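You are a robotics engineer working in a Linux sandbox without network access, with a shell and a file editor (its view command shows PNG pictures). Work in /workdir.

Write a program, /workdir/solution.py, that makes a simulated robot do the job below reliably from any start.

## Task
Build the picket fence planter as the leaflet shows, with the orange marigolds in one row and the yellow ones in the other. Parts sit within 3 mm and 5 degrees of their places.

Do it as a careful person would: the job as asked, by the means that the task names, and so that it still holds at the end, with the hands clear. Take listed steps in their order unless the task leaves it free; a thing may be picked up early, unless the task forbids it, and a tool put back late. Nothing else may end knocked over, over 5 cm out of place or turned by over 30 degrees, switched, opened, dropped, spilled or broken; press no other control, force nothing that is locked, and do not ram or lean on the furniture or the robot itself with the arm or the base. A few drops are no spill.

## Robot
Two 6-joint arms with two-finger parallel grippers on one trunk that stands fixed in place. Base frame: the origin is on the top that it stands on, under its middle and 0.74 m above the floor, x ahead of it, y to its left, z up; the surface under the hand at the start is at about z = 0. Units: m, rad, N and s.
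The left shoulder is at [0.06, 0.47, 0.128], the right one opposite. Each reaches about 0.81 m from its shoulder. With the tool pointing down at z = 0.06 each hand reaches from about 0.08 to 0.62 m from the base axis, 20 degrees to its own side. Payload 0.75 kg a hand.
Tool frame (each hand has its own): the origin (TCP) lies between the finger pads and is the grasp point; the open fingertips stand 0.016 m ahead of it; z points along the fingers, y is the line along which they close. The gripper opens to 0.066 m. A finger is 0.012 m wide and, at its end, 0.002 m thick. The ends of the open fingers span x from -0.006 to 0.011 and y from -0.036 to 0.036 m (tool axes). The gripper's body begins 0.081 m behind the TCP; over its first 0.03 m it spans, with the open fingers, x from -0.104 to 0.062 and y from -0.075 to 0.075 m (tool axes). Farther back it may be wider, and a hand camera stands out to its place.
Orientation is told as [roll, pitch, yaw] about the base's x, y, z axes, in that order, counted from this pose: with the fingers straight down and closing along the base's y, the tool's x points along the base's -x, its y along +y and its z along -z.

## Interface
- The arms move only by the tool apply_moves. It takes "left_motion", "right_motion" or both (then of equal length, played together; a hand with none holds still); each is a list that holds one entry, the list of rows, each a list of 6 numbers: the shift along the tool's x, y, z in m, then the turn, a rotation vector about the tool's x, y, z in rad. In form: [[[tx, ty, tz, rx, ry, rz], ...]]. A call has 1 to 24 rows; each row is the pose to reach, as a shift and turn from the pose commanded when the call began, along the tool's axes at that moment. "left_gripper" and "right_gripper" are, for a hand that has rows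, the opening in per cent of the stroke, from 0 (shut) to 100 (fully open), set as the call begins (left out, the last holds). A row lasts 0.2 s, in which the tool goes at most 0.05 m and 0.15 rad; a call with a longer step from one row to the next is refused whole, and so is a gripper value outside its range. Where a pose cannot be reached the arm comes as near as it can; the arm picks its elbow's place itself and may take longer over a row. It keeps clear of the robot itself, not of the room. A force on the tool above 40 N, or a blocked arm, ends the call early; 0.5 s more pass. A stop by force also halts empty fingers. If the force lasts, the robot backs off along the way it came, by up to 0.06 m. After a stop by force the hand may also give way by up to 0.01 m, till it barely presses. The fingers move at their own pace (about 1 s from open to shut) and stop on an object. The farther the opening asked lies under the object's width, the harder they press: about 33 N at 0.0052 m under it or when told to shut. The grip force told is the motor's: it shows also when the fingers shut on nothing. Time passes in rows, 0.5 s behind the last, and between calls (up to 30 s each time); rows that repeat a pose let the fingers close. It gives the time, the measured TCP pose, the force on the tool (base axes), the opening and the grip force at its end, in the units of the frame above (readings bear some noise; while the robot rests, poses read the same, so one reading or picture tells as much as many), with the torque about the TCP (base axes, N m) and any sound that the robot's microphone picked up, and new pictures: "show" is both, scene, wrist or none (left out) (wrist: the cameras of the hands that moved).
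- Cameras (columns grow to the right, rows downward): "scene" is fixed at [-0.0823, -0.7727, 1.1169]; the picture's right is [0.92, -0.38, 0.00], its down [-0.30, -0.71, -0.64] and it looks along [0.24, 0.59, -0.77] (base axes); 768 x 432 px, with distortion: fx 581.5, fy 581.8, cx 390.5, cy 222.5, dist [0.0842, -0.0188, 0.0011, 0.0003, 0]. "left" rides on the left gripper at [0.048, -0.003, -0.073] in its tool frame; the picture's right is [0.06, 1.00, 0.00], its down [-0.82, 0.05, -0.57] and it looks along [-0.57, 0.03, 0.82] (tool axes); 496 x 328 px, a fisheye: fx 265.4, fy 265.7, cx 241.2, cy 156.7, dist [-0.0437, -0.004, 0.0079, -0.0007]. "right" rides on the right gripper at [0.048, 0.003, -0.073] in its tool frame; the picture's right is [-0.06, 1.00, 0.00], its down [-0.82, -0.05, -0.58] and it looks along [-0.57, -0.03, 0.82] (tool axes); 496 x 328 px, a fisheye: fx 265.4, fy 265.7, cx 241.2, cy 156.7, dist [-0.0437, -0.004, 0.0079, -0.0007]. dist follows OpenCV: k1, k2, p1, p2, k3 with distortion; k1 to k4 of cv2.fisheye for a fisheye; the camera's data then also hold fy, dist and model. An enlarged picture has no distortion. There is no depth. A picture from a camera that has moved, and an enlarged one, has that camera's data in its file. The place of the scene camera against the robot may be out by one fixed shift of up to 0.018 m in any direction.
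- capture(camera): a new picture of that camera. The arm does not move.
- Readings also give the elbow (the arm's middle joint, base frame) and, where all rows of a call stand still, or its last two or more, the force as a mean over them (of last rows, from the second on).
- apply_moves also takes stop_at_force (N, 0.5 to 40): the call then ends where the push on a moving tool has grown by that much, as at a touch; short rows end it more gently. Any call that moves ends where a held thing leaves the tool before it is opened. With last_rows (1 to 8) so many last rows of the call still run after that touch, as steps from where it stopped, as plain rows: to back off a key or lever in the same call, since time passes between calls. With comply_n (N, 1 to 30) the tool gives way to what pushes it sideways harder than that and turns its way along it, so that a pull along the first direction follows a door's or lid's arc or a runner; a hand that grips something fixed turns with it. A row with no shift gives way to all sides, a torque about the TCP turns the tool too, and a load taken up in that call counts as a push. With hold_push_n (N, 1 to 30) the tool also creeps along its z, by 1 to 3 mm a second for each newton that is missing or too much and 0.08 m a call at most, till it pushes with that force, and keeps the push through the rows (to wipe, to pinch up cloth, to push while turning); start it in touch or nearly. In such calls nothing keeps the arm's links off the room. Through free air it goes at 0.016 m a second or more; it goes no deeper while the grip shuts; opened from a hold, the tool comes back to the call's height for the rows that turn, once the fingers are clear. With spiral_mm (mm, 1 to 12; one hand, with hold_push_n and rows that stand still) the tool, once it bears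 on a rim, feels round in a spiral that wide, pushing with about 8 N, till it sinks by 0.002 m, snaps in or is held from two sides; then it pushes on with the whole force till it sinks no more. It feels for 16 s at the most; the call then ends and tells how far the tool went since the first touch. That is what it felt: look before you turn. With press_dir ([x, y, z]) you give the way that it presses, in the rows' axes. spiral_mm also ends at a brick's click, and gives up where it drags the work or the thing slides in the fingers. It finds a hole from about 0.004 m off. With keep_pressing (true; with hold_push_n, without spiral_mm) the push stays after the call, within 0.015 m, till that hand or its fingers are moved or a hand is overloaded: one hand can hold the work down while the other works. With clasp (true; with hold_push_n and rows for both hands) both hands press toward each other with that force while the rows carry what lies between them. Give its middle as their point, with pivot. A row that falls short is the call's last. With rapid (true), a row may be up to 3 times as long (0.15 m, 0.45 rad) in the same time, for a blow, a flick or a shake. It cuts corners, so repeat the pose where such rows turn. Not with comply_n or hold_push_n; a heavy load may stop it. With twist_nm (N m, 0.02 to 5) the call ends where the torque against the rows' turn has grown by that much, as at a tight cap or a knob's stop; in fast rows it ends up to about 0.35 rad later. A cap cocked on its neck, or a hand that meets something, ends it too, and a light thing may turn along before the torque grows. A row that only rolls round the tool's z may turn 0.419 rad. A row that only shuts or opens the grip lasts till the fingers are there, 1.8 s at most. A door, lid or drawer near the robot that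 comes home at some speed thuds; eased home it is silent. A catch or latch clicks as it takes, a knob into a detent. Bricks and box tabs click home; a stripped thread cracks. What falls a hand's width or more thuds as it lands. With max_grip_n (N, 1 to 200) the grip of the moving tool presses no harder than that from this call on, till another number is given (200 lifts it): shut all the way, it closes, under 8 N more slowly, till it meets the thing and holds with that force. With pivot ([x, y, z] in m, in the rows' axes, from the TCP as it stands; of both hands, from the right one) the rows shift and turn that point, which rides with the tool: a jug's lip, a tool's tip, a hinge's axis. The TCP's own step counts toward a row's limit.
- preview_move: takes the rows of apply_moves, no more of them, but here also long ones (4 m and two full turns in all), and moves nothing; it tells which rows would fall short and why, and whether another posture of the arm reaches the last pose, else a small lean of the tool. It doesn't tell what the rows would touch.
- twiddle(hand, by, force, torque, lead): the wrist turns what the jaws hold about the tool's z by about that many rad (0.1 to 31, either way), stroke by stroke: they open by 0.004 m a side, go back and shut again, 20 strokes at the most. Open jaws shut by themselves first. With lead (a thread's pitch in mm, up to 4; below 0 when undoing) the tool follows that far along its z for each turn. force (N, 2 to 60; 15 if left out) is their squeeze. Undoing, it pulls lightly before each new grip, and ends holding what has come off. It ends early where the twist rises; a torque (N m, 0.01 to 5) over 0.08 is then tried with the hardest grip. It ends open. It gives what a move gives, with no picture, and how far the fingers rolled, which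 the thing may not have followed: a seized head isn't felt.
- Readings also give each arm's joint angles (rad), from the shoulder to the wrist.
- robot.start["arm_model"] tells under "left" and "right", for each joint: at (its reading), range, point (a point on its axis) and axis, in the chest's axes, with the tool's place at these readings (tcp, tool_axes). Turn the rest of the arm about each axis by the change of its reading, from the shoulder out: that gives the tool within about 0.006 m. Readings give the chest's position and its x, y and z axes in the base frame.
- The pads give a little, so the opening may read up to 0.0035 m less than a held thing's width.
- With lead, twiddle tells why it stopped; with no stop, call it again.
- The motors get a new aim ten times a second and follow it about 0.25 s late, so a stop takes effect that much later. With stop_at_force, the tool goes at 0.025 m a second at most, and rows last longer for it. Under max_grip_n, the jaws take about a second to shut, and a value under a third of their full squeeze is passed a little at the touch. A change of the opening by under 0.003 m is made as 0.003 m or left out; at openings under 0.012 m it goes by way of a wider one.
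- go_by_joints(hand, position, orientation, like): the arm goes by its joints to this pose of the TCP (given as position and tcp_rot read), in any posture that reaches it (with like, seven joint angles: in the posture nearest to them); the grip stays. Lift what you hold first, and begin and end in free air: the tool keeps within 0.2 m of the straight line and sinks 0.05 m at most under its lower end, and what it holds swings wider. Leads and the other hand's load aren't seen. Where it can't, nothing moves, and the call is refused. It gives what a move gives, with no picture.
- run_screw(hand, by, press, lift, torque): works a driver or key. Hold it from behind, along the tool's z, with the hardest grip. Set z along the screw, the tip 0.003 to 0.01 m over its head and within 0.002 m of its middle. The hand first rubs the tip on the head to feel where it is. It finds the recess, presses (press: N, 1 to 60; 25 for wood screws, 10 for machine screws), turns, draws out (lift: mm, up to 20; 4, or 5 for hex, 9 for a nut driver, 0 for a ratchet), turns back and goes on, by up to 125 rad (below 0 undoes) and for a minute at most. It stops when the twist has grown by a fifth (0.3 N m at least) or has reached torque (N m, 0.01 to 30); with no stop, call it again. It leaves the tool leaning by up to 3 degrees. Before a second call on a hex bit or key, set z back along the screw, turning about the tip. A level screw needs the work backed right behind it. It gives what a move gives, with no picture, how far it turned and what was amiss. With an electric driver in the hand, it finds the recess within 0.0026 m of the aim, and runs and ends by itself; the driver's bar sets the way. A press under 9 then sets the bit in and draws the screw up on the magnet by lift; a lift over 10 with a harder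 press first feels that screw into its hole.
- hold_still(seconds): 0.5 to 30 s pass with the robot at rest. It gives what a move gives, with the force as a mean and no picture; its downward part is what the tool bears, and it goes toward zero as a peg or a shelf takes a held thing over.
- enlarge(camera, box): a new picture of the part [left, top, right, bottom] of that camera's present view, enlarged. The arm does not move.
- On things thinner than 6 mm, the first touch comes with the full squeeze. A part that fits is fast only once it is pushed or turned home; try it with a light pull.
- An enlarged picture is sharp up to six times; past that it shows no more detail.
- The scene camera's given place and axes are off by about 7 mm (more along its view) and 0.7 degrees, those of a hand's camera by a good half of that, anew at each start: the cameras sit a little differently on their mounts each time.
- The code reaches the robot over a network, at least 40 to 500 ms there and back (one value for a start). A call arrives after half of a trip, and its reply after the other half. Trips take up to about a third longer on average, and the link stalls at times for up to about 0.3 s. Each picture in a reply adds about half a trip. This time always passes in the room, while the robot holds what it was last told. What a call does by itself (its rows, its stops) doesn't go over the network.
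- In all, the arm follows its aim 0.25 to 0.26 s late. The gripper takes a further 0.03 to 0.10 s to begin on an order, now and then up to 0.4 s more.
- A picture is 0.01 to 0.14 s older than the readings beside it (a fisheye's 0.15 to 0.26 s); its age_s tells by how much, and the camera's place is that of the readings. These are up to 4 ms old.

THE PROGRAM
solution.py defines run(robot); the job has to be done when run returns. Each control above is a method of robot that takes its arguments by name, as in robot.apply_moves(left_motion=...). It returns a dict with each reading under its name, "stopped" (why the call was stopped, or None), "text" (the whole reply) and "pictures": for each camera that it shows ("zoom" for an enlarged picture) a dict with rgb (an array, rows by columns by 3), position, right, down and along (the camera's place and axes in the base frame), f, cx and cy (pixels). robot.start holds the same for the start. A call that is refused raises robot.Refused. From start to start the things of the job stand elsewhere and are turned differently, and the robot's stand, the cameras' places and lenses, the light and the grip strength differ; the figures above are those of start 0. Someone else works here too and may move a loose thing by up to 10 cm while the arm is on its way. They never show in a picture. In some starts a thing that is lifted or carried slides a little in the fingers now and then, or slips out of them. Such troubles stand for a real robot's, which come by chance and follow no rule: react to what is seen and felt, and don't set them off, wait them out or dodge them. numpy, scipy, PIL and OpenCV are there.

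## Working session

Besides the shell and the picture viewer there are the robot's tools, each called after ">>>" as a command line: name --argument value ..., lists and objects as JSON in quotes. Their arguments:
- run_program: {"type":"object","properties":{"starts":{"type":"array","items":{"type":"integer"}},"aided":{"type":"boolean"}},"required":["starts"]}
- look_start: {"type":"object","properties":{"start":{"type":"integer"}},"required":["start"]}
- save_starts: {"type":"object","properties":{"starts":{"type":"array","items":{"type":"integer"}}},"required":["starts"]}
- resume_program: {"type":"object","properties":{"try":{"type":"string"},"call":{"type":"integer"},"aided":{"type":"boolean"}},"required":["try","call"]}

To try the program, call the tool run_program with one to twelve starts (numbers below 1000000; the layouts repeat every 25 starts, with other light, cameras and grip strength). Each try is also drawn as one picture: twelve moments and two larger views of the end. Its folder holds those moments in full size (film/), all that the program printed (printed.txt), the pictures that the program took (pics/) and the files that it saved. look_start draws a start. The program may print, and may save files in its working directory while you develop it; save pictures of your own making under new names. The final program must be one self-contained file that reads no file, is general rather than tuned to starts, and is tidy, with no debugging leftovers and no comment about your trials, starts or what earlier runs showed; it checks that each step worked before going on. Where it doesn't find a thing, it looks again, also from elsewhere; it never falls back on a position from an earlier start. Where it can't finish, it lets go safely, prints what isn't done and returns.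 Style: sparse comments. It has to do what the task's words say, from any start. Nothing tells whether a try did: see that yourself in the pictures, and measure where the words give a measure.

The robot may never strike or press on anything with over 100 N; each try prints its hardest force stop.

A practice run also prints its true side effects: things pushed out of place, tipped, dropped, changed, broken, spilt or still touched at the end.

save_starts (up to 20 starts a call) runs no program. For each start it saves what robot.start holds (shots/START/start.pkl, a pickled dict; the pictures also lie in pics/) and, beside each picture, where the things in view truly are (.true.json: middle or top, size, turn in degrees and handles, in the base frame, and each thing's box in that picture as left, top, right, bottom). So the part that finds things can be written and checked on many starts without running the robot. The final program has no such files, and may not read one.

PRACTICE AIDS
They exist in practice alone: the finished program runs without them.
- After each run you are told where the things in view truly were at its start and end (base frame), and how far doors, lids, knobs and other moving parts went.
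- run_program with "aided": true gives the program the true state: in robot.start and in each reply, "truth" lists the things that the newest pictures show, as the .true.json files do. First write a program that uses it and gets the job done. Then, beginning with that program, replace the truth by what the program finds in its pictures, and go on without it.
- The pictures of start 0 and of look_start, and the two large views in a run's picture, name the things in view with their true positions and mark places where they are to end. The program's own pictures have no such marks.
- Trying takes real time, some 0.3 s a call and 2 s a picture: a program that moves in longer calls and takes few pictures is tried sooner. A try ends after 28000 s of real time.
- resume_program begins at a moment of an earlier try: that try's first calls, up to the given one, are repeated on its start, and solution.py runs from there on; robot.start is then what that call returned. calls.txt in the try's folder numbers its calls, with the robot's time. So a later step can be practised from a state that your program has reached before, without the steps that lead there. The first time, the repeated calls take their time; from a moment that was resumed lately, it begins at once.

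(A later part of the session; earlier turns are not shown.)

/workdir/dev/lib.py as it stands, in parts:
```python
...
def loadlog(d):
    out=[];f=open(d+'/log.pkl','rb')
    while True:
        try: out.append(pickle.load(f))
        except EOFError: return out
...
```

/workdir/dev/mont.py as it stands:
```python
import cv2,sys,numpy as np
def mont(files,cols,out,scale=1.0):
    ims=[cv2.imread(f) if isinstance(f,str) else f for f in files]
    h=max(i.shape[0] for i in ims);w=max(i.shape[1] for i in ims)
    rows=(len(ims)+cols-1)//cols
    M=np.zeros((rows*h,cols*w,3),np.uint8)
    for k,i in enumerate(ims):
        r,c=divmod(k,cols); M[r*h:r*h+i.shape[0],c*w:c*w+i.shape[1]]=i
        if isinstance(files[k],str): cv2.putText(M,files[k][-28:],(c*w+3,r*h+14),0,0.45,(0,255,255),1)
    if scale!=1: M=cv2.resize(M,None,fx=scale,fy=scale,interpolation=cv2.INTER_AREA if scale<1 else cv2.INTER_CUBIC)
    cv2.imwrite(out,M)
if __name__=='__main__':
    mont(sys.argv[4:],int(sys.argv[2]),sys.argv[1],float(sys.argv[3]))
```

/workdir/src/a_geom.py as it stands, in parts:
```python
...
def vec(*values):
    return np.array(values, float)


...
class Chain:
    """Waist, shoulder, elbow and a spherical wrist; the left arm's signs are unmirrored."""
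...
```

```bash
cd /workdir && cat dev/lib.py dev/explib.py dev/geo.py dev/lay.py dev/e5.py
```

```text
import os; os.environ["OPENBLAS_NUM_THREADS"]="1"
import sys,json,pickle,glob,os,time
sys.path.insert(0,'/workdir/dev')
for _f in sorted(glob.glob('/workdir/src/*.py')): exec(compile(open(_f).read(),_f,'exec'))
from mont import mont
np.set_printoptions(precision=4,suppress=True,linewidth=200)
def loadpic(f):
    p=json.load(open(f[:-4]+'.json')); p={k:(np.array(v) if isinstance(v,list) else v) for k,v in p.items()}
    p['rgb']=cv2.imread(f)[...,::-1].copy(); return p
def loadlog(d):
    out=[];f=open(d+'/log.pkl','rb')
    while True:
        try: out.append(pickle.load(f))
        except EOFError: return out
def rd(r,h): return pose(r[h+'_position'],Rotation.from_euler('xyz',r[h+'_tcp_rot']).as_matrix()@DOWN)
def draw(v,items,S=1,im=None):
    if im is None: im=cv2.resize(v.rgb[...,::-1],None,fx=S,fy=S,interpolation=cv2.INTER_CUBIC)
    for k,it in enumerate(items):
        sh,T=it[:2]
        i=visible_edges(v,sh,T,it[2] if len(it)>2 else ())
        for p in v.project(place(T,sh.points[i])):
            cv2.circle(im,tuple(int(round(c)) for c in ((p+.5)*S-.5)*16),14,[(0,0,255),(0,255,255),(255,0,255),(255,255,0)][k%4],-1,cv2.LINE_AA,4)
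    return im

import pickle
class Rec:
    def __init__(s,robot):
        s.r=robot; s.start=robot.start; s.Refused=robot.Refused; s.f=open('log.pkl','wb'); s.put('start',{},robot.start)
    def put(s,n,k,r):
        r=dict(r); r['pictures']={c:{a:b for a,b in p.items() if a!='rgb'} for c,p in r.get('pictures',{}).items()}
        pickle.dump((n,k,r),s.f); s.f.flush()
    def __getattr__(s,n):
        def f(**k):
            r=getattr(s.r,n)(**k); s.put(n,k,r); return r
        return f
def rd(r,h): return pose(r[h+'_position'],Rotation.from_euler('xyz',r[h+'_tcp_rot']).as_matrix()@DOWN)
def campose(p): return pose(p['position'],np.column_stack([p['right'],p['down'],p['along']]))
class XArm:
    def __init__(s,robot,h):
        s.robot=robot;s.h=h;s.r=robot.start;s.c=Chain(robot.start['arm_model'][h],vec(0,0,.128));s.cmd=rd(s.r,h)
        s.pic=robot.start['pictures'][h]
        s.mount=inv(s.cmd)@campose(s.pic); s.mount=twist(untwist(s.mount))
    def go(s,T,grip=None,hold=1,step=1.0,**k):
        q0=s.c.inverse(s.cmd);q1=s.c.inverse(T)
        if q1 is None: print('no ik',T[:3,3]); return False
        n=1
        while True:
            P=[s.c.forward(q0+(q1-q0)*i/n) for i in range(n+1)]
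            d=np.array([untwist(inv(a)@b) for a,b in zip(P,P[1:])])
            if norm(d[:,:3],axis=1).max()<0.04*step and norm(d[:,3:],axis=1).max()<0.14*step: break
            n+=1
        P=P[1:]+[P[-1]]*hold
        for i in range(0,len(P),24):
            a={s.h+'_motion':[[untwist(inv(s.cmd)@p).tolist() for p in P[i:i+24]]]}
            if grip is not None: a[s.h+'_gripper']=grip
            s.r=s.robot.apply_moves(**a,**k); s.cmd=P[i:i+24][-1]
            if s.r['stopped']:
                print('STOP',s.r['stopped']); s.cmd=rd(s.r,s.h); return False
        return True
    def aim(s,t,yaw,elev,D,up=0.2):
        a=heading(np.radians(yaw))*np.cos(np.radians(elev))-EZ*np.sin(np.radians(elev))
        R=frame(a,heading(np.radians(yaw+90)))@rot(EX*-up)
        return pose(np.array(t)-a*D,R)@inv(s.mount)
    def zoom(s,t,rad):
        v=place(inv(rd(s.r,s.h)@s.mount),t); th=np.arctan2(np.hypot(*v[:2]),v[2])
        u=unit(v[:2])*th*(1-0.0437*th*th)*265.5+[241.2,156.7]; w=265*rad/norm(v)
        return s.robot.enlarge(camera=s.h,box=[int(max(0,u[0]-w)),int(max(0,u[1]-w)),int(min(496,u[0]+w)),int(min(328,u[1]+w))])
from lib import *
def box(x0,x1,y0,y1,z0,z1): return np.array(list(itertools.product((x0,x1),(y0,y1),(z0,z1))),float)
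def rect(x0,x1,y0,y1,z): return [(x,y,z) for x in (x0,x1) for y in (y0,y1)]
def base(p):
    S=[box(-p['a'],p['a'],-p['b'],p['b'],0,p['t'])]
    cx,cy,h,d,w,H,c,cz=[p[k] for k in 'cx cy h d w H c cz'.split()]
    t=p['t']
    def col(x0,x1,y0,y1,m):
        return np.array(rect(x0,x1,y0,y1,t)+rect(x0,x1,y0,y1,H-cz)+rect(x0+c*m[0],x1-c*m[1],y0+c*m[2],y1-c*m[3],H))+[cx,cy,0]
    post=[col(-d,h,-d,h,(1,0,1,0)),col(-h,-d,w,h,(0,0,1,0)),col(w,h,-h,-d,(1,0,0,0)),col(-h,-w,-h,-w,(0,1,0,1))]
    for sx in (1,-1):
        for sy in (1,-1): S+=[s*[sx,sy,1] for s in post]
        prof=[(0,t),(p['rw'],t),(p['rw'],t+p['rh']),(p['rc'],t+p['rh']),(0,t+p['rz'])]
        S.append(np.array([(x,sx*(p['ry']+u),z) for u,z in prof for x in (-p['rl'],p['rl'])]))
        S.append(np.array([(sx*(p['rx']+u),y,z) for u,z in prof for y in (-p['rs'],p['rs'])]))
    return [s/1000 for s in S]
PB=dict(a=100,b=55,t=10,cx=87,cy=42,h=7,d=3,w=2.5,H=70,c=1,cz=2.5,rw=3,rh=4,rc=1.5,rz=2,ry=28.5,rx=75.5,rl=55,rs=16)
def panel(p,n):
    L=p['L%d'%n];S=[]
    for k in range(n):
        x=(k-(n-1)/2)*p['p%d'%n];w=p['w']
        S.append(np.array([(x+u,y,z) for u,z in((-w,p['z0']),(w,p['z0']),(-w,p['sh']),(w,p['sh']),(0,p['H'])) for y in(-p['t'],p['t'])]))
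    for s in(1,-1): S.append(box(s*L,s*(L-p['sw']),-p['st'],p['st'],0,p['sH']))
    for a,b in(('r0','r1'),('r2','r3')): S.append(box(-L+p['sw'],L-p['sw'],-p['st'],p['st'],p[a],p[b]))
    return [s/1000 for s in S]
PP=dict(L8=83.5,L3=38.5,p8=18.5,p3=18.5,w=7,z0=0,sh=61,H=70,t=3.5,sw=8,st=2,sH=58,r0=12,r1=20,r2=40,r3=48)
def shift_search(v,sh,T,R=60,K=4,**k):
    i=visible_edges(v,sh,T); i=i[::max(1,len(i)//300)]
    px,n,J=edge_frames(v,sh,i,T)
    g=cv2.GaussianBlur(v.smooth,(0,0),1.5);gx=cv2.Sobel(g,-1,1,0)/8;gy=cv2.Sobel(g,-1,0,1)/8
    st=np.arange(-R,R+1,2);G=np.stack(np.meshgrid(st,st),-1).reshape(-1,2)
    Q=px[:,None]+G[None]
    sc=np.minimum(norm(sample(gx,Q)*n[:,None,:1]+sample(gy,Q)*n[:,None,1:],axis=2),8).mean(0).reshape(len(st),-1)
    pk=np.flatnonzero((sc==ndimage.maximum_filter(sc,5)).ravel());pk=pk[np.argsort(-sc.ravel()[pk])][:K]
    c=px.mean(0);F=[]
    for j in pk:
        T1=pose(R=swing(v.rays(c),v.rays(c+G[j])))@T
        F.append(fit_edges(v,sh,T1,reaches=(10,8,6,4,2),**k))
    return max(F,key=lambda f:f.share)
D='/workdir/runs/006_start0/pics/'
if __name__=='__main__':
    ims=[];out={}
    B=flat(0.284,-0.042,np.radians(-86))
    for name,sh,W,ids in (('base',Shape(base(PB)),B,(27,34,40,47,55)),('long',Shape(panel(PP,8)),flat(.17,.284,np.radians(-78),.008),(2,7,11)),('short',Shape(panel(PP,3)),flat(.302,-.362,np.radians(-99),.008),(69,71)),('block',Shape([box(-.075,.075,-.028,.028,0,.036)]),flat(.423,-.112,np.radians(-125)),(62,65))):
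      for i in ids:
        v=View(loadpic(D+'%03d_zoom.png'%i));t=time.time()
        f=shift_search(v,sh,inv(v.told)@W,K=8)
        print(name,i,len(sh.points),f.share,f.count,untwist(inv(v.told)@W@inv(f.pose)),time.time()-t)
        ims.append(draw(v,[(sh,f.pose)]));out[i]=W@inv(f.pose)
    mont(ims,4,'/workdir/pics/m.png');pickle.dump(out,open('/workdir/dev/cams.pkl','wb'))
import json,sys,glob,pickle,cv2,numpy as np
sys.path.insert(0,'dev')
from mont import mont
def truth(s):
    th={}
    for c in ['scene','left','right']:
        for t in json.load(open(f'/workdir/shots/{s}/pics/000_{c}.true.json'))['things']:
            th[(t['name'],tuple(t['centre']))]=t
    return list(th.values())
if __name__=='__main__':
  ims=[]
  S=300
  def px(p): return (int((0.6-p[1])*S),int((0.85-p[0])*S))
  for s in range(25):
    im=np.full((280,360,3),60,np.uint8)
    n=0;odd=[]
    T=truth(s)
    for t in sorted(T,key=lambda t:'mari' in t['name']):
        c=np.array(t['centre'][:2]);a=np.radians(t['yaw']);u=np.array([np.cos(a),np.sin(a)]);v=np.array([-u[1],u[0]])
        if 'mari' in t['name']:
            n+=1
            L=t['size'][2];col=(0,120,255) if L>0.12 else (0,255,255)
            cv2.circle(im,px(c),int(0.012*S),col,-1)
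            if abs(t['tilt']-82.5)>1: cv2.circle(im,px(c),9,(0,0,255),1); odd.append((t['tilt'],t['centre'][2]))
        else:
            col={'planter base':(80,160,220),'stem block':(0,200,0),'leaflet':(255,200,200)}.get(t['name'],(255,255,255) if 'fence' in t['name'] else (60,100,150))
            P=[px(c+u*i*t['size'][0]/2+v*j*t['size'][1]/2) for i,j in((1,1),(1,-1),(-1,-1),(-1,1))]
            cv2.polylines(im,[np.array(P)],True,col,1)
            if t['tilt']>0 or (t['foot_top_z'][0]>0.001 and 'fence' not in t['name']): odd.append((t['name'],t['tilt'],t['foot_top_z']))
    for p in ((0.06,0.47),(0.06,-0.47),(0,0)): cv2.circle(im,px(p),12,(0,0,0),-1)
    cv2.putText(im,str(s),(5,20),0,0.6,(255,255,255),1); cv2.rectangle(im,(0,0),(359,279),(0,0,0))
    ims.append(im); print(s,len(T),n,odd,[(t['centre'][:2],t['yaw']) for t in T if t['name'] in('leaflet','planter base')])
  mont(ims,5,'pics/m.png')
  print({(t['name'],tuple(t['size'])) for s in range(25) for t in truth(s)})
SURVEY=[(0.36,0.19,0.30,20),(0.42,0.36,0.30,0),(0.27,0.40,0.30,-50),(0.20,0.22,0.32,0),(0.07,0.20,0.30,0),(0.20,0.33,0.30,110),(0.36,0.25,0.30,80)]
def run(robot):
    robot=Rec(robot)
    A={h:XArm(robot,h) for h in ('left','right')}
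    for h,a in A.items():
        a.cmd=pose(a.cmd[:3,3],DOWN); s=1 if h=='left' else -1
        a.park=pose((0.3,s*0.47,0.28),DOWN)
        for g in (30,100):
            a.go(a.park,grip=g,hold=5); robot.enlarge(camera=h,box=[100,20,390,310])
    for h,a in A.items():
        s=1 if h=='left' else -1
        for x,y,z,w in SURVEY: a.go(pose((x,s*y,z),rot(EZ*-s*np.radians(w))@DOWN),hold=2,show='wrist')
        for t in robot.start['truth']:
            if 'mari' in t['name'] and (abs(t['tilt']-82.5)>1 or any('stand' in u['name'] and abs(u['centre'][0]-t['centre'][0])<.1 and abs(u['centre'][1]-t['centre'][1])<.045 for u in robot.start['truth'])) and t['centre'][1]*s>0:
                n=0
                for yaw,el in ((0,60),(-s*70,60),(-s*40,45),(-s*20,50)):
                    if n<2 and a.go(a.aim(t['centre'],yaw,el,.28),hold=2): a.zoom(t['centre'],.1);n+=1
        a.go(a.park)
```

View /workdir/start0/pics/000_scene.png

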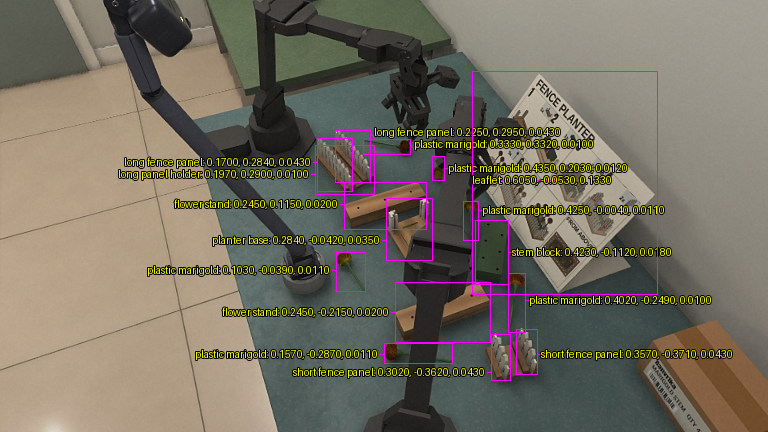

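```bash
cd /workdir && cat dev/geofit.py dev/cal3.py dev/cal1.py dev/cal2.py dev/mont.py; ls runs/006_start0/pics | grep png | tr '\n' ' '; cat shots/0/pics/000_scene.true.json | head -c 1500
```

```text
from geo import *
def ident(sh):
    C=sh.corners;E=[];o=0
    for s in sh.solids:
        E+=[(o+i,o+j) for i,j in itertools.combinations(range(len(s)),2)];o+=len(s)
    E=np.array(E);a=C[E[:,0]];d=C[E[:,1]]-a
    out=[]
    for p,al in zip(sh.points,sh.along):
        t=np.clip(((p-a)*d).sum(1)/(d*d).sum(1),0,1);k=(norm(a+t[:,None]*d-p,axis=1)+norm(unit(d)-al,axis=1)).argmin();out.append((E[k,0],E[k,1],t[k]))
    out=np.array(out);return out[:,0].astype(int),out[:,1].astype(int),out[:,2:]
def pfit(fn,p,groups,fixed=(),sched=(1.5,1.2,1,.8,.6,.5,.4,.3,.25,.2,.2),mask=True):
    keys=[k for k in p if k not in fixed];n=len(keys)
    for mm in sched:
        sh=Shape(fn(p),0.0025);a,b,t=ident(sh);dP=[]
        for k in keys:
            C=(np.vstack(fn({**p,k:p[k]+.01}))-sh.corners)*100;dP.append(C[a]*(1-t)+C[b]*t)
        dP=np.array(dP);H=np.eye(n+6*len(groups))*3.;g=np.zeros(len(H));sc=[]
        for gi,G in enumerate(groups):
            for v in G['v']:
                i=visible_edges(v,sh,G['T'])
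                if mask and len(i):
                    dark=cv2.dilate(cv2.morphologyEx(((v.smooth.max(2)<50)&(np.ptp(v.smooth,axis=2)<9)).astype(np.uint8),cv2.MORPH_OPEN,np.ones((15,15))),np.ones((15,15)))
                    i=i[sample(dark,v.project(place(G['T'],sh.points[i]))[None])[0]==0]
                if len(i)<5: continue
                px,nn,J=edge_frames(v,sh,i,G['T']);w=np.maximum(norm(J[:,:3],axis=1)*mm/1000,.7)
                off,st=edge_peaks(v,px,nn,int(w.max()*3)+1);vote=st*np.exp(-.5*(off/w[:,None])**2);bb=vote.argmax(1);r=np.arange(len(i))
                A=np.zeros((len(i),len(H)));A[:,:n]=np.einsum('kij,ij->ik',dP[:,i],J[:,:3]);A[:,n+6*gi:n+6*gi+6]=J
                W=vote[r,bb];H+=A.T@(A*W[:,None]);g+=A.T@(W*off[r,bb]);sc+=list(W)
        x=np.linalg.solve(H,g)*1.3
        for k,d in zip(keys,x): p[k]+=d
        for gi,G in enumerate(groups): G['T']=G['T']@twist(x[n+6*gi:n+6*gi+6])
    print(round(np.mean(sc),3),{k:round(float(v),2) for k,v in p.items()})
    return Shape(fn(p),0.0025)
def holder(p,n):
    L=p['hL%d'%n];S=[box(-L,L,-p['hW'],p['hW'],0,p['hz'])]
    for s in(1,-1):
        S+=[box(-L,L,s*p['h1'],s*p['h2'],p['hz'],p['hH']),box(-L,L,s*p['h3'],s*p['hW'],p['hz'],p['hH'])]
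    return [s/1000 for s in S]+[q+[0,s*p['hy']/1000,p['hz']/1000] for s in(1,-1) for q in panel(p,n)]
if __name__=='__main__':
    cams=pickle.load(open('cams.pkl','rb'));V=lambda i:View(loadpic(D+'%03d_zoom.png'%i))
    B=flat(0.284,-0.042,np.radians(-86));ims=[]
    PB.update(h=8,rl=60,rs=17)
    G=[dict(v=[V(i+k) for k in range(5)],T=shift_search(V(i),Shape(base(PB)),inv(cams[i])@B,R=10).pose) for i in(27,34,40,47,55)]
    sh=pfit(base,PB,G,fixed=('H',));sh=pfit(base,PB,G,fixed=('H',))
    ims+=[draw(G[a]['v'][b],[(sh,G[a]['T'])]) for a,b in((2,0),(2,1),(4,1),(0,2))]
    for n,W,ids in((8,flat(.197,.29,np.radians(-78)),((2,3,4),(7,8,9),(11,12,13))),(3,flat(.33,-.366,np.radians(-99)),((69,),(71,),(74,)))):
        p=dict(PP,hL8=78.5,hL3=33.5,hW=44,hz=8,hH=20,h1=12,h2=24,h3=32,hy=28);p.update(sH=56,r0=12,r1=20,r2=38,r3=46,p3=19.5)
        fn=lambda p:holder(p,n)
        G=[dict(v=[V(k) for k in i],T=shift_search(V(i[0]),Shape(fn(p)),inv(V(i[0]).told)@W).pose) for i in ids]
        sh=pfit(fn,p,G,fixed=('L8','L3','hz','z0'));sh=pfit(fn,p,G,fixed=('L8','L3','hz','z0'))
        ims+=[draw(G[a]['v'][-1],[(sh,G[a]['T'])]) for a in(0,1)]
    mont(ims,4,'/workdir/pics/m.png')
    W=flat(.423,-.112,np.radians(-125))
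    for i,j in((62,62),(62,63),(65,65),(65,66)):
        v=V(j);C=inv(W)@cams[i];g=v.smooth[...,1];n,lab,st,ce=cv2.connectedComponentsWithStats((g<52).astype(np.uint8))
        for k in range(1,n):
            if 30<st[k,4]<4000:
                c=cv2.findContours((lab==k).astype(np.uint8),0,1)[0][0][:,0];r=v.rays(c)@C[:3,:3].T;P=C[:3,3]+r*((.036-C[2,3])/r[:,2:])
                if abs(P.mean(0)[1])<.026: print(j,P.mean(0)*1000,norm(P-P.mean(0),axis=1).mean()*2000)
from cal2 import *
def grav(ch,q):
    e,w,T=ch.links(q);J=ch.jacobian(q);out=heading(q[0]);c=w+T[:3,2]*.085-T[:3,0]*.01
    rad=lambda p:(p-ch.shoulder)@out
    mh,mf,mu=.75,.55,.8
    t2=mu*rad(e)*.7+mf*(rad(e)+rad(w))/2+mh*rad(c);t3=mf*(rad(w)-rad(e))*.55+mh*(rad(c)-rad(e))
    tw=[np.cross(c-w,-EZ)@J[3:,j]*mh for j in(3,4,5)]
    return 9.81*np.r_[0,t2,t3,tw]
sets={'base':list(range(18,24)),'gain':list(range(24,30)),'both':list(range(18,30))}
for s in data:
    for h in('left','right'):
      ch,R,M0,sd=prep(s,h);R=[r for r in R if not 21<r['k']<32]
      qm=np.mean([r['q'] for r in R],0)
      for r in R:r['g']=grav(ch,r['q'])
      for nm,ex in sets.items():
        act=list(range(18))+ex
        def res(y):
            x=np.zeros(30);x[act]=y;o=[]
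            for r in R:
                q=r['q']
                C=pose(ch.shoulder)@twist(x[18:24])@pose(-ch.shoulder)@ch.forward(q+x[:6]+x[12:18]*r['g']+x[24:30]*(q-qm))@M0@twist(x[6:12])
                e=untwist(inv(data[s]['B'])@C@r['T']);o.append(np.r_[e[:3],e[3:]*.2]*1000)
            return np.r_[np.ravel(o),y*10]
        f=least_squares(res,np.zeros(len(act)),loss='soft_l1',f_scale=.3);print(s,h,nm,(np.median(np.abs(f.fun[:-len(act)].reshape(-1,6)),0)*1.48).round(2),' '.join('|'*(i%6==0)+'%.1f'%v for i,v in enumerate(f.x*1000)))
# torque model
for s in data:
  log=loadlog(f'/workdir/runs/007_start{s}')
  for h in('left','right'):
    ch=Chain(log[0][2]['arm_model'][h],vec(0,0,.128));cmd=rd(log[0][2],h);E=[];TA=[];DQ=[];G=[]
    for n,a,r in log[1:]:
        if h+'_motion' in a:
            q0=ch.inverse(cmd);cmd=cmd@twist(np.array(a[h+'_motion'][0][-1]));q=ch.inverse(rd(r,h));qc=ch.inverse(cmd)
            if h+'_mean force' in r and q is not None and q[4]>.4:
                E.append(qc-q);TA.append(ch.jacobian(q).T@np.r_[r[h+'_mean force'],r[h+'_moment']]);DQ.append(qc-q0);G.append(grav(ch,q))
    E,TA,DQ=map(np.array,(E,TA,DQ));o=[]
    for j in range(6):
        k=np.polyfit(E[:,j],TA[:,j],1);m=np.abs(DQ[:,j])>.05;d=np.polyfit(np.sign(DQ[m,j]),E[m,j],1)
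        o.append('K%.0f b%.2f sd%.1f dead%.1f/%.1f/%.1f'%(k[0],k[1],1000*np.std(np.polyval(k,E[:,j])-TA[:,j])/abs(k[0]),d[0]*1e3,d[1]*1e3,1e3*np.std(np.polyval(d,np.sign(DQ[m,j]))-E[m,j])))
    print(s,h,' | '.join(o))
from geo import *
PB=dict(a=99.6,b=54.6,t=12,cx=87,cy=42,h=8,d=3.2,w=2.55,H=70,c=1.4,cz=3,rw=3,rh=3,rc=1.4,rz=1,ry=28.6,rx=75.6,rl=60,rs=20)
def zooms(d):
    log=loadlog(d);fs=sorted(glob.glob(d+'/pics/*_zoom.png'));k=0;last=None
    for n,a,r in log:
        if 't' in r: last=r
        if n=='enlarge': yield a['camera'],last,fs[k];k+=1
if __name__=='__main__':
  sh=Shape(base(PB));out={}
  for s in (5,20,13):
    d=f'/workdir/runs/007_start{s}';st=loadlog(d)[0][2]
    t=[t for t in st['truth'] if t['name']=='planter base'][0];B=flat(*t['centre'][:2],np.radians(t['yaw']))
    Z=list(zooms(d));rows=[]
    for h,r,f in Z[6:-3]:
        v=View(loadpic(f));F=shift_search(v,sh,inv(v.told)@B,R=50,K=3,spread=(.03,.1))
        F=fit_edges(v,sh,F.pose,reaches=(4,2,2))
        rows.append(dict(h=h,r=r,f=f,told=v.told,T=F.pose,info=F.info,share=F.share))
    print(s,np.round([r['share'] for r in rows],2))
    out[s]=dict(B=B,rows=rows,st=st)
    if s==5: mont([z[2] for z in Z[-3:]+Z[:3]],3,'/workdir/pics/m.png')
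  pickle.dump(out,open('cal.pkl','wb'))
from lib import *
data=pickle.load(open('cal.pkl','rb'))
def prep(s,h):
    d=data[s];ch=Chain(d['st']['arm_model'][h],vec(0,0,.128))
    R=[dict(r,k=k) for k,r in enumerate([r for r in d['rows'] if r['h']==h]) if r['share']>.58]
    for r in R:
        r['X']=rd(r['r'],h);r['q']=ch.inverse(r['X']);r['C']=d['B']@inv(r['T'])
    M=np.array([untwist(inv(r['X'])@r['told']) for r in R]);M0=twist(M.mean(0))
    for r in R: r['X']=r['told']@inv(M0);r['q']=ch.inverse(r['X'])
    return ch,R,M0,M.std(0)
if __name__=='__main__':
  for s in data:
    for h in('left','right'):
        ch,R,M0,sd=prep(s,h)
        if s==5 and h=='right':
            print(untwist(M0),sd)
            for r in R:
                E=r['C']@inv(M0);print(r['k'],r['q'].round(2),((E[:3,3]-r['X'][:3,3])*1000).round(1),(rotvec(E[:3,:3]@r['X'][:3,:3].T)*1000).round(1),((ch.inverse(E)-r['q'])*1000).round(1) if ch.inverse(E) is not None else '')
        def res(x):
            o=[]
            for r in R:
                q=r['q'];J=ch.jacobian(q)
                C=ch.forward(q+x[:6]+x[12:18]*-J[2])@M0@twist(x[6:12])
                e=untwist(inv(data[s]['B'])@C@r['T']);o.append(np.r_[e[:3],e[3:]*.2]*1000)
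            return np.r_[np.ravel(o),x*10]
        f=least_squares(res,np.zeros(18));print(s,h,(f.x*1000).round(1),f.fun[:-18].reshape(-1,6).std(0).round(2))
import cv2,sys,numpy as np
def mont(files,cols,out,scale=1.0):
    ims=[cv2.imread(f) if isinstance(f,str) else f for f in files]
    h=max(i.shape[0] for i in ims);w=max(i.shape[1] for i in ims)
    rows=(len(ims)+cols-1)//cols
    M=np.zeros((rows*h,cols*w,3),np.uint8)
    for k,i in enumerate(ims):
        r,c=divmod(k,cols); M[r*h:r*h+i.shape[0],c*w:c*w+i.shape[1]]=i
        if isinstance(files[k],str): cv2.putText(M,files[k][-28:],(c*w+3,r*h+14),0,0.45,(0,255,255),1)
    if scale!=1: M=cv2.resize(M,None,fx=scale,fy=scale,interpolation=cv2.INTER_AREA if scale<1 else cv2.INTER_CUBIC)
    cv2.imwrite(out,M)
if __name__=='__main__':
    mont(sys.argv[4:],int(sys.argv[2]),sys.argv[1],float(sys.argv[3]))
000_left.png 000_right.png 000_scene.png 001_left.png 002_zoom.png 003_zoom.png 004_zoom.png 005_left.png 007_zoom.png 008_zoom.png 009_zoom.png 010_left.png 011_zoom.png 012_zoom.png 013_zoom.png 014_left.png 016_zoom.png 017_left.png 018_zoom.png 019_left.png 021_zoom.png 022_left.png 023_zoom.png 024_left.png 026_right.png 027_zoom.png 028_zoom.png 029_zoom.png 030_zoom.png 031_zoom.png 032_right.png 034_zoom.png 035_zoom.png 036_zoom.png 037_zoom.png 038_zoom.png 039_right.png 040_zoom.png 041_zoom.png 042_zoom.png 043_zoom.png 044_zoom.png 045_right.png 047_zoom.png 048_zoom.png 049_zoom.png 050_zoom.png 051_zoom.png 052_right.png 054_right.png 055_zoom.png 056_zoom.png 057_zoom.png 058_zoom.png 059_zoom.png 060_right.png 062_zoom.png 063_zoom.png 064_right.png 065_zoom.png 066_zoom.png 067_right.png 069_zoom.png 070_right.png 071_zoom.png 072_right.png 074_zoom.png 075_scene.png 076_zoom.png {"time_s": 0.0, "things":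 [{"name": "planter base", "centre": [0.284, -0.042, 0.035], "size": [0.2, 0.11, 0.07], "yaw": -86.0, "tilt": 0, "foot_top_z": [0.0, 0.07], "box": [386, 198, 432, 260]}, {"name": "stem block", "centre": [0.423, -0.112, 0.018], "size": [0.15, 0.056, 0.036], "yaw": -125.0, "tilt": 0, "foot_top_z": [0.0, 0.036], "box": [475, 220, 508, 284]}, {"name": "long fence panel", "centre": [0.17, 0.284, 0.043], "size": [0.167, 0.007, 0.07], "yaw": -78.0, "tilt": 0, "foot_top_z": [0.008, 0.078], "box": [317, 138, 352, 191]}, {"name": "long fence panel", "centre": [0.225, 0.295, 0.043], "size": [0.167, 0.007, 0.07], "yaw": -78.0, "tilt": 0, "foot_top_z": [0.008, 0.078], "box": [335, 130, 370, 182]}, {"name": "short fence panel", "centre": [0.302, -0.362, 0.043], "size": [0.077, 0.007, 0.07], "yaw": -99.0, "tilt": 0, "foot_top_z": [0.008, 0.078], "box": [491, 334, 510, 380]}, {"name": "short fence panel", "centre": [0.357, -0.371, 0.043], "size": [0.077, 0.007, 0.07], "yaw": -99.0, "tilt": 0, "foot_top_z": [0.008, 0.078], "box": [516, 329, 537, 374]}, {"name": "plastic marigold", "centre": [0.435, 0.203, 0.012], "size": [0.036, 0.036, 0.11], "yaw": -24.0, "tilt": 82, "foot_top_z": [-0.014, 0.037], "box": [432, 156, 444, 180]}, {"name": "plastic marigold", "centre": [0.333, 0.332, 0.01], "size": [0.036, 0.036, 0.14], "yaw": 48.0, "tilt": 83, "foot_top_z": [-0.02, 0.04], "box": [363, 139, 410, 154]}, {"name": "plastic marigold", "centre": [0.425, -0.004, 0.011], "size"
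```

```bash
cd /workdir && D=runs/006_start0/pics && python dev/mont.py pics/m.png 4 0.8 $D/016_zoom.png $D/018_zoom.png $D/021_zoom.png $D/023_zoom.png $D/040_zoom.png $D/002_zoom.png $D/069_zoom.png $D/062_zoom.png && D=runs/009_start3/pics && python dev/mont.py pics/m2.png 4 0.8 $(ls $D/*_left.png $D/*_right.png)
```

```text
(no output)
```

View /workdir/pics/m.png

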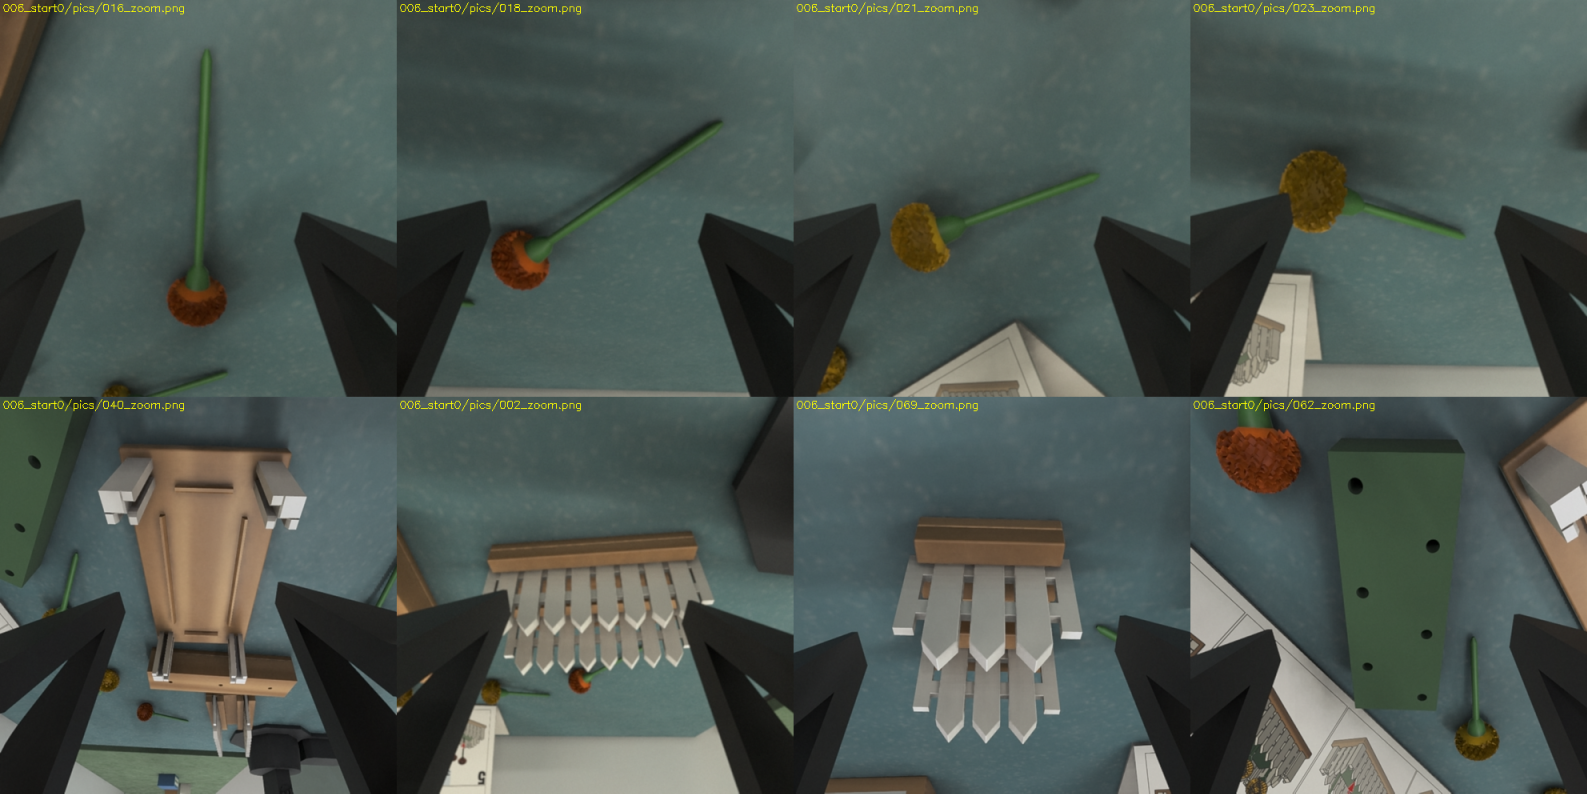

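View /workdir/pics/m2.png

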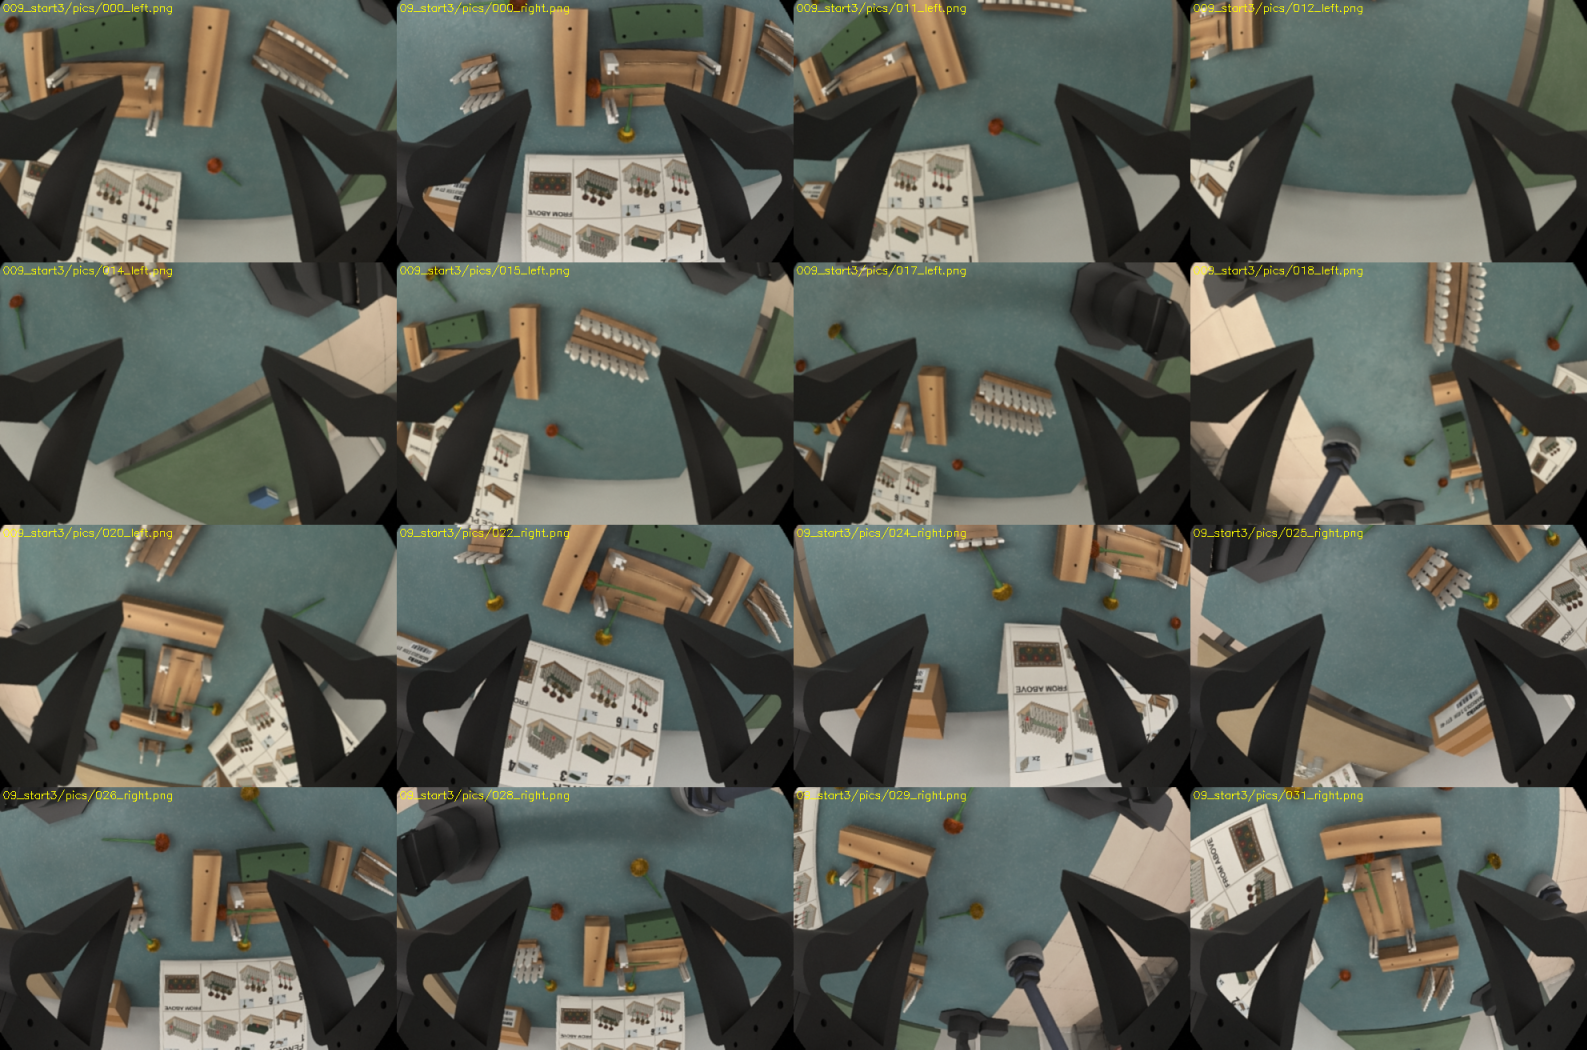

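```bash
cd /workdir
python - <<'E'
import sys;sys.path.insert(0,'dev')
from lib import *
fs=[]
for s in (1,9,13):
    fs+=sorted(glob.glob(f'runs/009_start{s}/pics/*_zoom.png'))[:4]
Z=sorted(glob.glob('runs/007_start5/pics/*_zoom.png'));fs+=Z[-3:]+Z[:1]
mont(fs,4,'pics/m.png',0.7)
st=loadlog('runs/009_start1')[0][2]
for h in('left','right'): print(Chain(st['arm_model'][h],vec(0,0,.128)).limits.T)
print(st.keys())
E
cat dev/e4.py dev/an4.py
```

```text
[[-3.0543 -1.8151  0.0349 -3.0543 -1.8326 -3.0543]
 [ 3.0543  1.2217  3.1067  3.0543  2.1991  3.0543]]
[[-3.0543 -1.8151  0.0349 -3.0543 -1.8326 -3.0543]
 [ 3.0543  1.2217  3.1067  3.0543  2.1991  3.0543]]
dict_keys(['stopped', 'text', 't', 'left_position', 'left_tcp_rot', 'left_wrist_force', 'left_moment', 'left_finger_gap', 'left_finger_force', 'left_joint angles', 'left_elbow', 'right_position', 'right_tcp_rot', 'right_wrist_force', 'right_moment', 'right_finger_gap', 'right_finger_force', 'right_joint angles', 'right_elbow', 'chest position', 'chest axes', 'truth', 'pictures', 'arm_model'])
def run(robot):
    robot=Rec(robot)
    a=XArm(robot,'right');a.cmd=pose(a.cmd[:3,3],DOWN)
    T=pose((0.36,-0.1,0.15),rot(heading(0.89+PI/2)*-0.4)@rot(EZ*0.6)@DOWN)
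    a.go(T,hold=3);q=a.c.inverse(T);print(q)
    for j,st,n in ((0,.001,5),(1,.004,9),(2,.003,7),(3,.003,5),(4,.003,5),(5,.003,5)):
        for sg in [1]*n+[-1]*(2*n)+[0]*3+[1]*n:
            q[j]+=sg*st;a.go(a.c.forward(q),hold=0 if sg else 8)
from lib import *
d=sorted(glob.glob('/workdir/runs/*_start*'))[-1];log=loadlog(d);h='right'
ch=Chain(log[0][2]['arm_model'][h],vec(0,0,.128));cmd=pose(log[0][2][h+'_position'],DOWN);Q=[];C=[];P=[]
for n,a,r in log[1:]:
    cmd=cmd@twist(np.array(a[h+'_motion'][0][-1]));X=rd(r,h)
    q=np.array(r[h+'_joint angles'])[ch.JOINTS]*ch.signs;J=ch.jacobian(q);F=ch.forward(q)
    w=np.r_[[1/1e-4]*3,[1/6e-4]*3];e=np.r_[X[:3,3]-F[:3,3],rotvec(X[:3,:3]@F[:3,:3].T)]
    q=q+np.linalg.lstsq(np.vstack([J*w[:,None],np.eye(6)/6e-4]),np.r_[e*w,np.zeros(6)],rcond=None)[0]
    Q.append(q);C.append(ch.inverse(cmd))
Q,C=np.array(Q),np.array(C);im=np.full((1080,1500,3),255,np.uint8)
for j in range(6):
    y0=90+180*j;k=[9,2.2,3.5,5,5,5][j]*1000
    cv2.putText(im,f'j{j} grid 5 mrad',(5,y0-70),0,.5,(0,0,0))
    for g in range(-8,9):
        if abs(g*.005*k)<88: cv2.line(im,(0,int(y0-g*.005*k)),(1500,int(y0-g*.005*k)),(220,220,220))
    for A,col in((C,(255,0,0)),(Q,(0,0,255))):
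        p=np.c_[np.arange(len(A))*8.8+10,y0-(A[:,j]-C[0,j])*k].astype(int);cv2.polylines(im,[p],False,col)
        for x in p: cv2.circle(im,tuple(x),2,col,-1)
cv2.imwrite('/workdir/pics/m.png',im)
for i in list(range(0,16))+list(range(66,71))+list(range(93,100))+list(range(117,123)):
    r=log[1+i][2];p=np.array(r['right_position'])-ch.shoulder
    print(i,r['right_joint angles'],r['right_elbow'],(rot(-EZ*.8894)@p*1000).round(1),r['right_tcp_rot'])
```

View /workdir/pics/m.png

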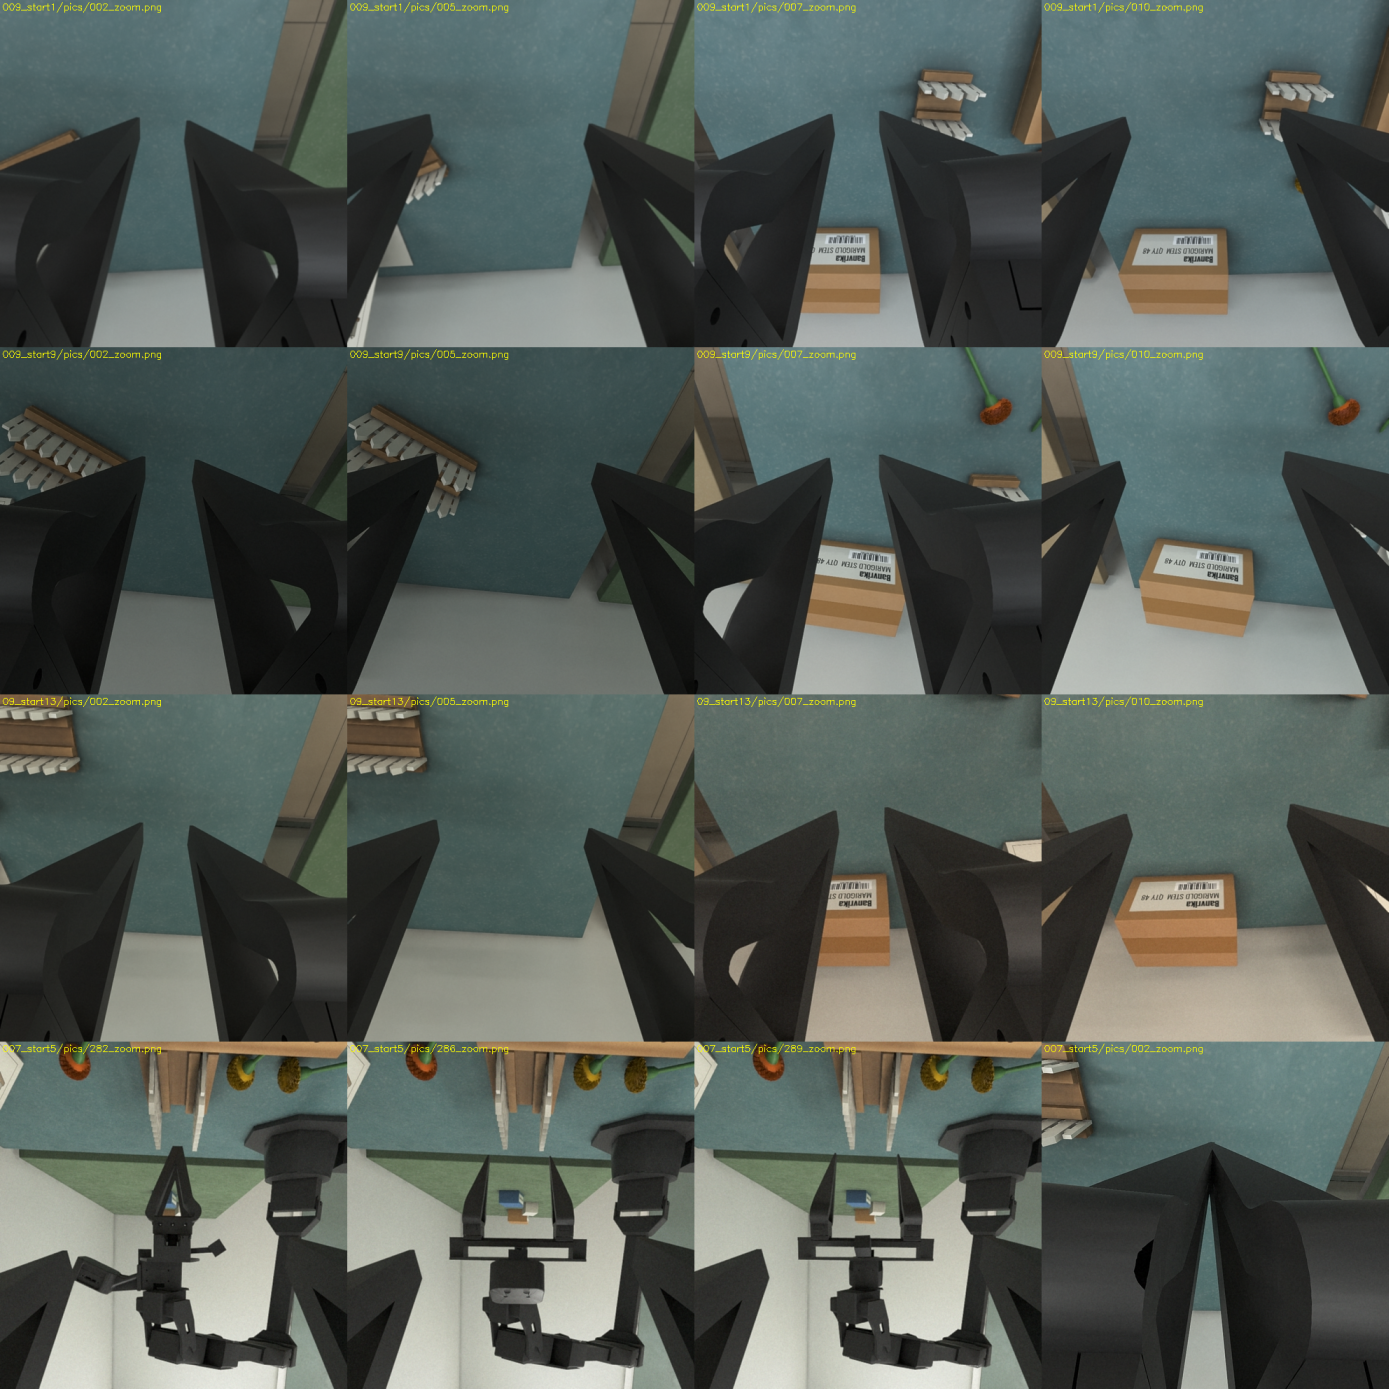

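```bash
cd /workdir && python - <<'E'
import sys;sys.path.insert(0,'dev')
from lib import *
ims=[]
for s in (1,2,3,4,9,10,12,13,14,20,23,24):
  for h in ('left','right'):
    o=[];H=0
    for f in sorted(glob.glob(f'runs/009_start{s}/pics/*_{h}.png')):
        g=cv2.GaussianBlur(cv2.imread(f)[...,::-1].astype(np.float32),(0,0),.8)+3
        u=np.log(g[...,0]/g[...,1]);v=np.log(g[...,2]/g[...,1]);m=(g[...,1]>40)&(u<-.08)&(v>-.3)
        t=np.median(u[m]),np.median(v[m]);o.append((*t,np.median(g[...,1][m])))
        m=g.max(2)>45
        H=H+np.histogram2d(v[m]-t[1],u[m]-t[0],bins=(240,240),range=((-2,.4),(-.4,2)))[0]
    o=np.array(o);print(s,h,o.mean(0).round(2),o.std(0).round(3))
    im=cv2.applyColorMap(np.clip(np.log1p(H)*45,0,255).astype(np.uint8),cv2.COLORMAP_TURBO)
    for k in range(5): im[:,40+50*k-1 if k<4 else 239]//=2; im[200-50*k]//=2
    cv2.putText(im,f'{s}{h}',(160,230),0,.5,(255,255,255));ims.append(im)
mont(ims,6,'pics/m.png')
E
```

```text
1 left [ -0.23   0.01 104.42] [0.004 0.001 5.519]
1 right [ -0.24   0.03 102.82] [0.005 0.001 2.733]
2 left [ -0.17  -0.06 110.02] [0.005 0.001 5.59 ]
2 right [ -0.25  -0.07 102.24] [0.006 0.002 4.627]
3 left [ -0.18  -0.05 111.35] [0.006 0.001 8.623]
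3 right [ -0.18  -0.01 109.6 ] [0.006 0.002 3.474]
4 left [ -0.22  -0.01 112.87] [0.006 0.002 7.56 ]
4 right [ -0.19  -0.03 110.37] [0.007 0.001 4.637]
9 left [-0.26 -0.01 68.84] [0.006 0.002 4.747]
9 right [ -0.25   0.02 107.75] [0.004 0.001 3.77 ]
10 left [ -0.18  -0.06 109.95] [0.003 0.002 7.168]
10 right [-0.16 -0.02 99.24] [0.006 0.001 4.442]
12 left [ -0.22   0.02 122.86] [0.011 0.001 7.531]
12 right [ -0.22   0.01 118.61] [ 0.01   0.003 10.225]
13 left [ -0.21  -0.05 101.34] [0.005 0.001 5.923]
13 right [ -0.15  -0.06 107.11] [0.007 0.001 3.639]
14 left [ -0.19  -0.02 103.91] [0.004 0.002 5.476]
14 right [-0.14 -0.05 93.37] [0.006 0.001 5.075]
20 left [-0.17 -0.04 96.88] [0.007 0.002 7.853]
20 right [ -0.19  -0.04 111.78] [0.006 0.001 4.542]
23 left [ -0.26   0.04 122.3 ] [0.006 0.001 6.589]
23 right [ -0.22   0.02 130.2 ] [0.004 0.001 7.209]
24 left [ -0.24   0.06 112.46] [0.013 0.002 8.391]
24 right [-0.17 -0.   95.28] [ 0.015  0.002 12.44 ]
```

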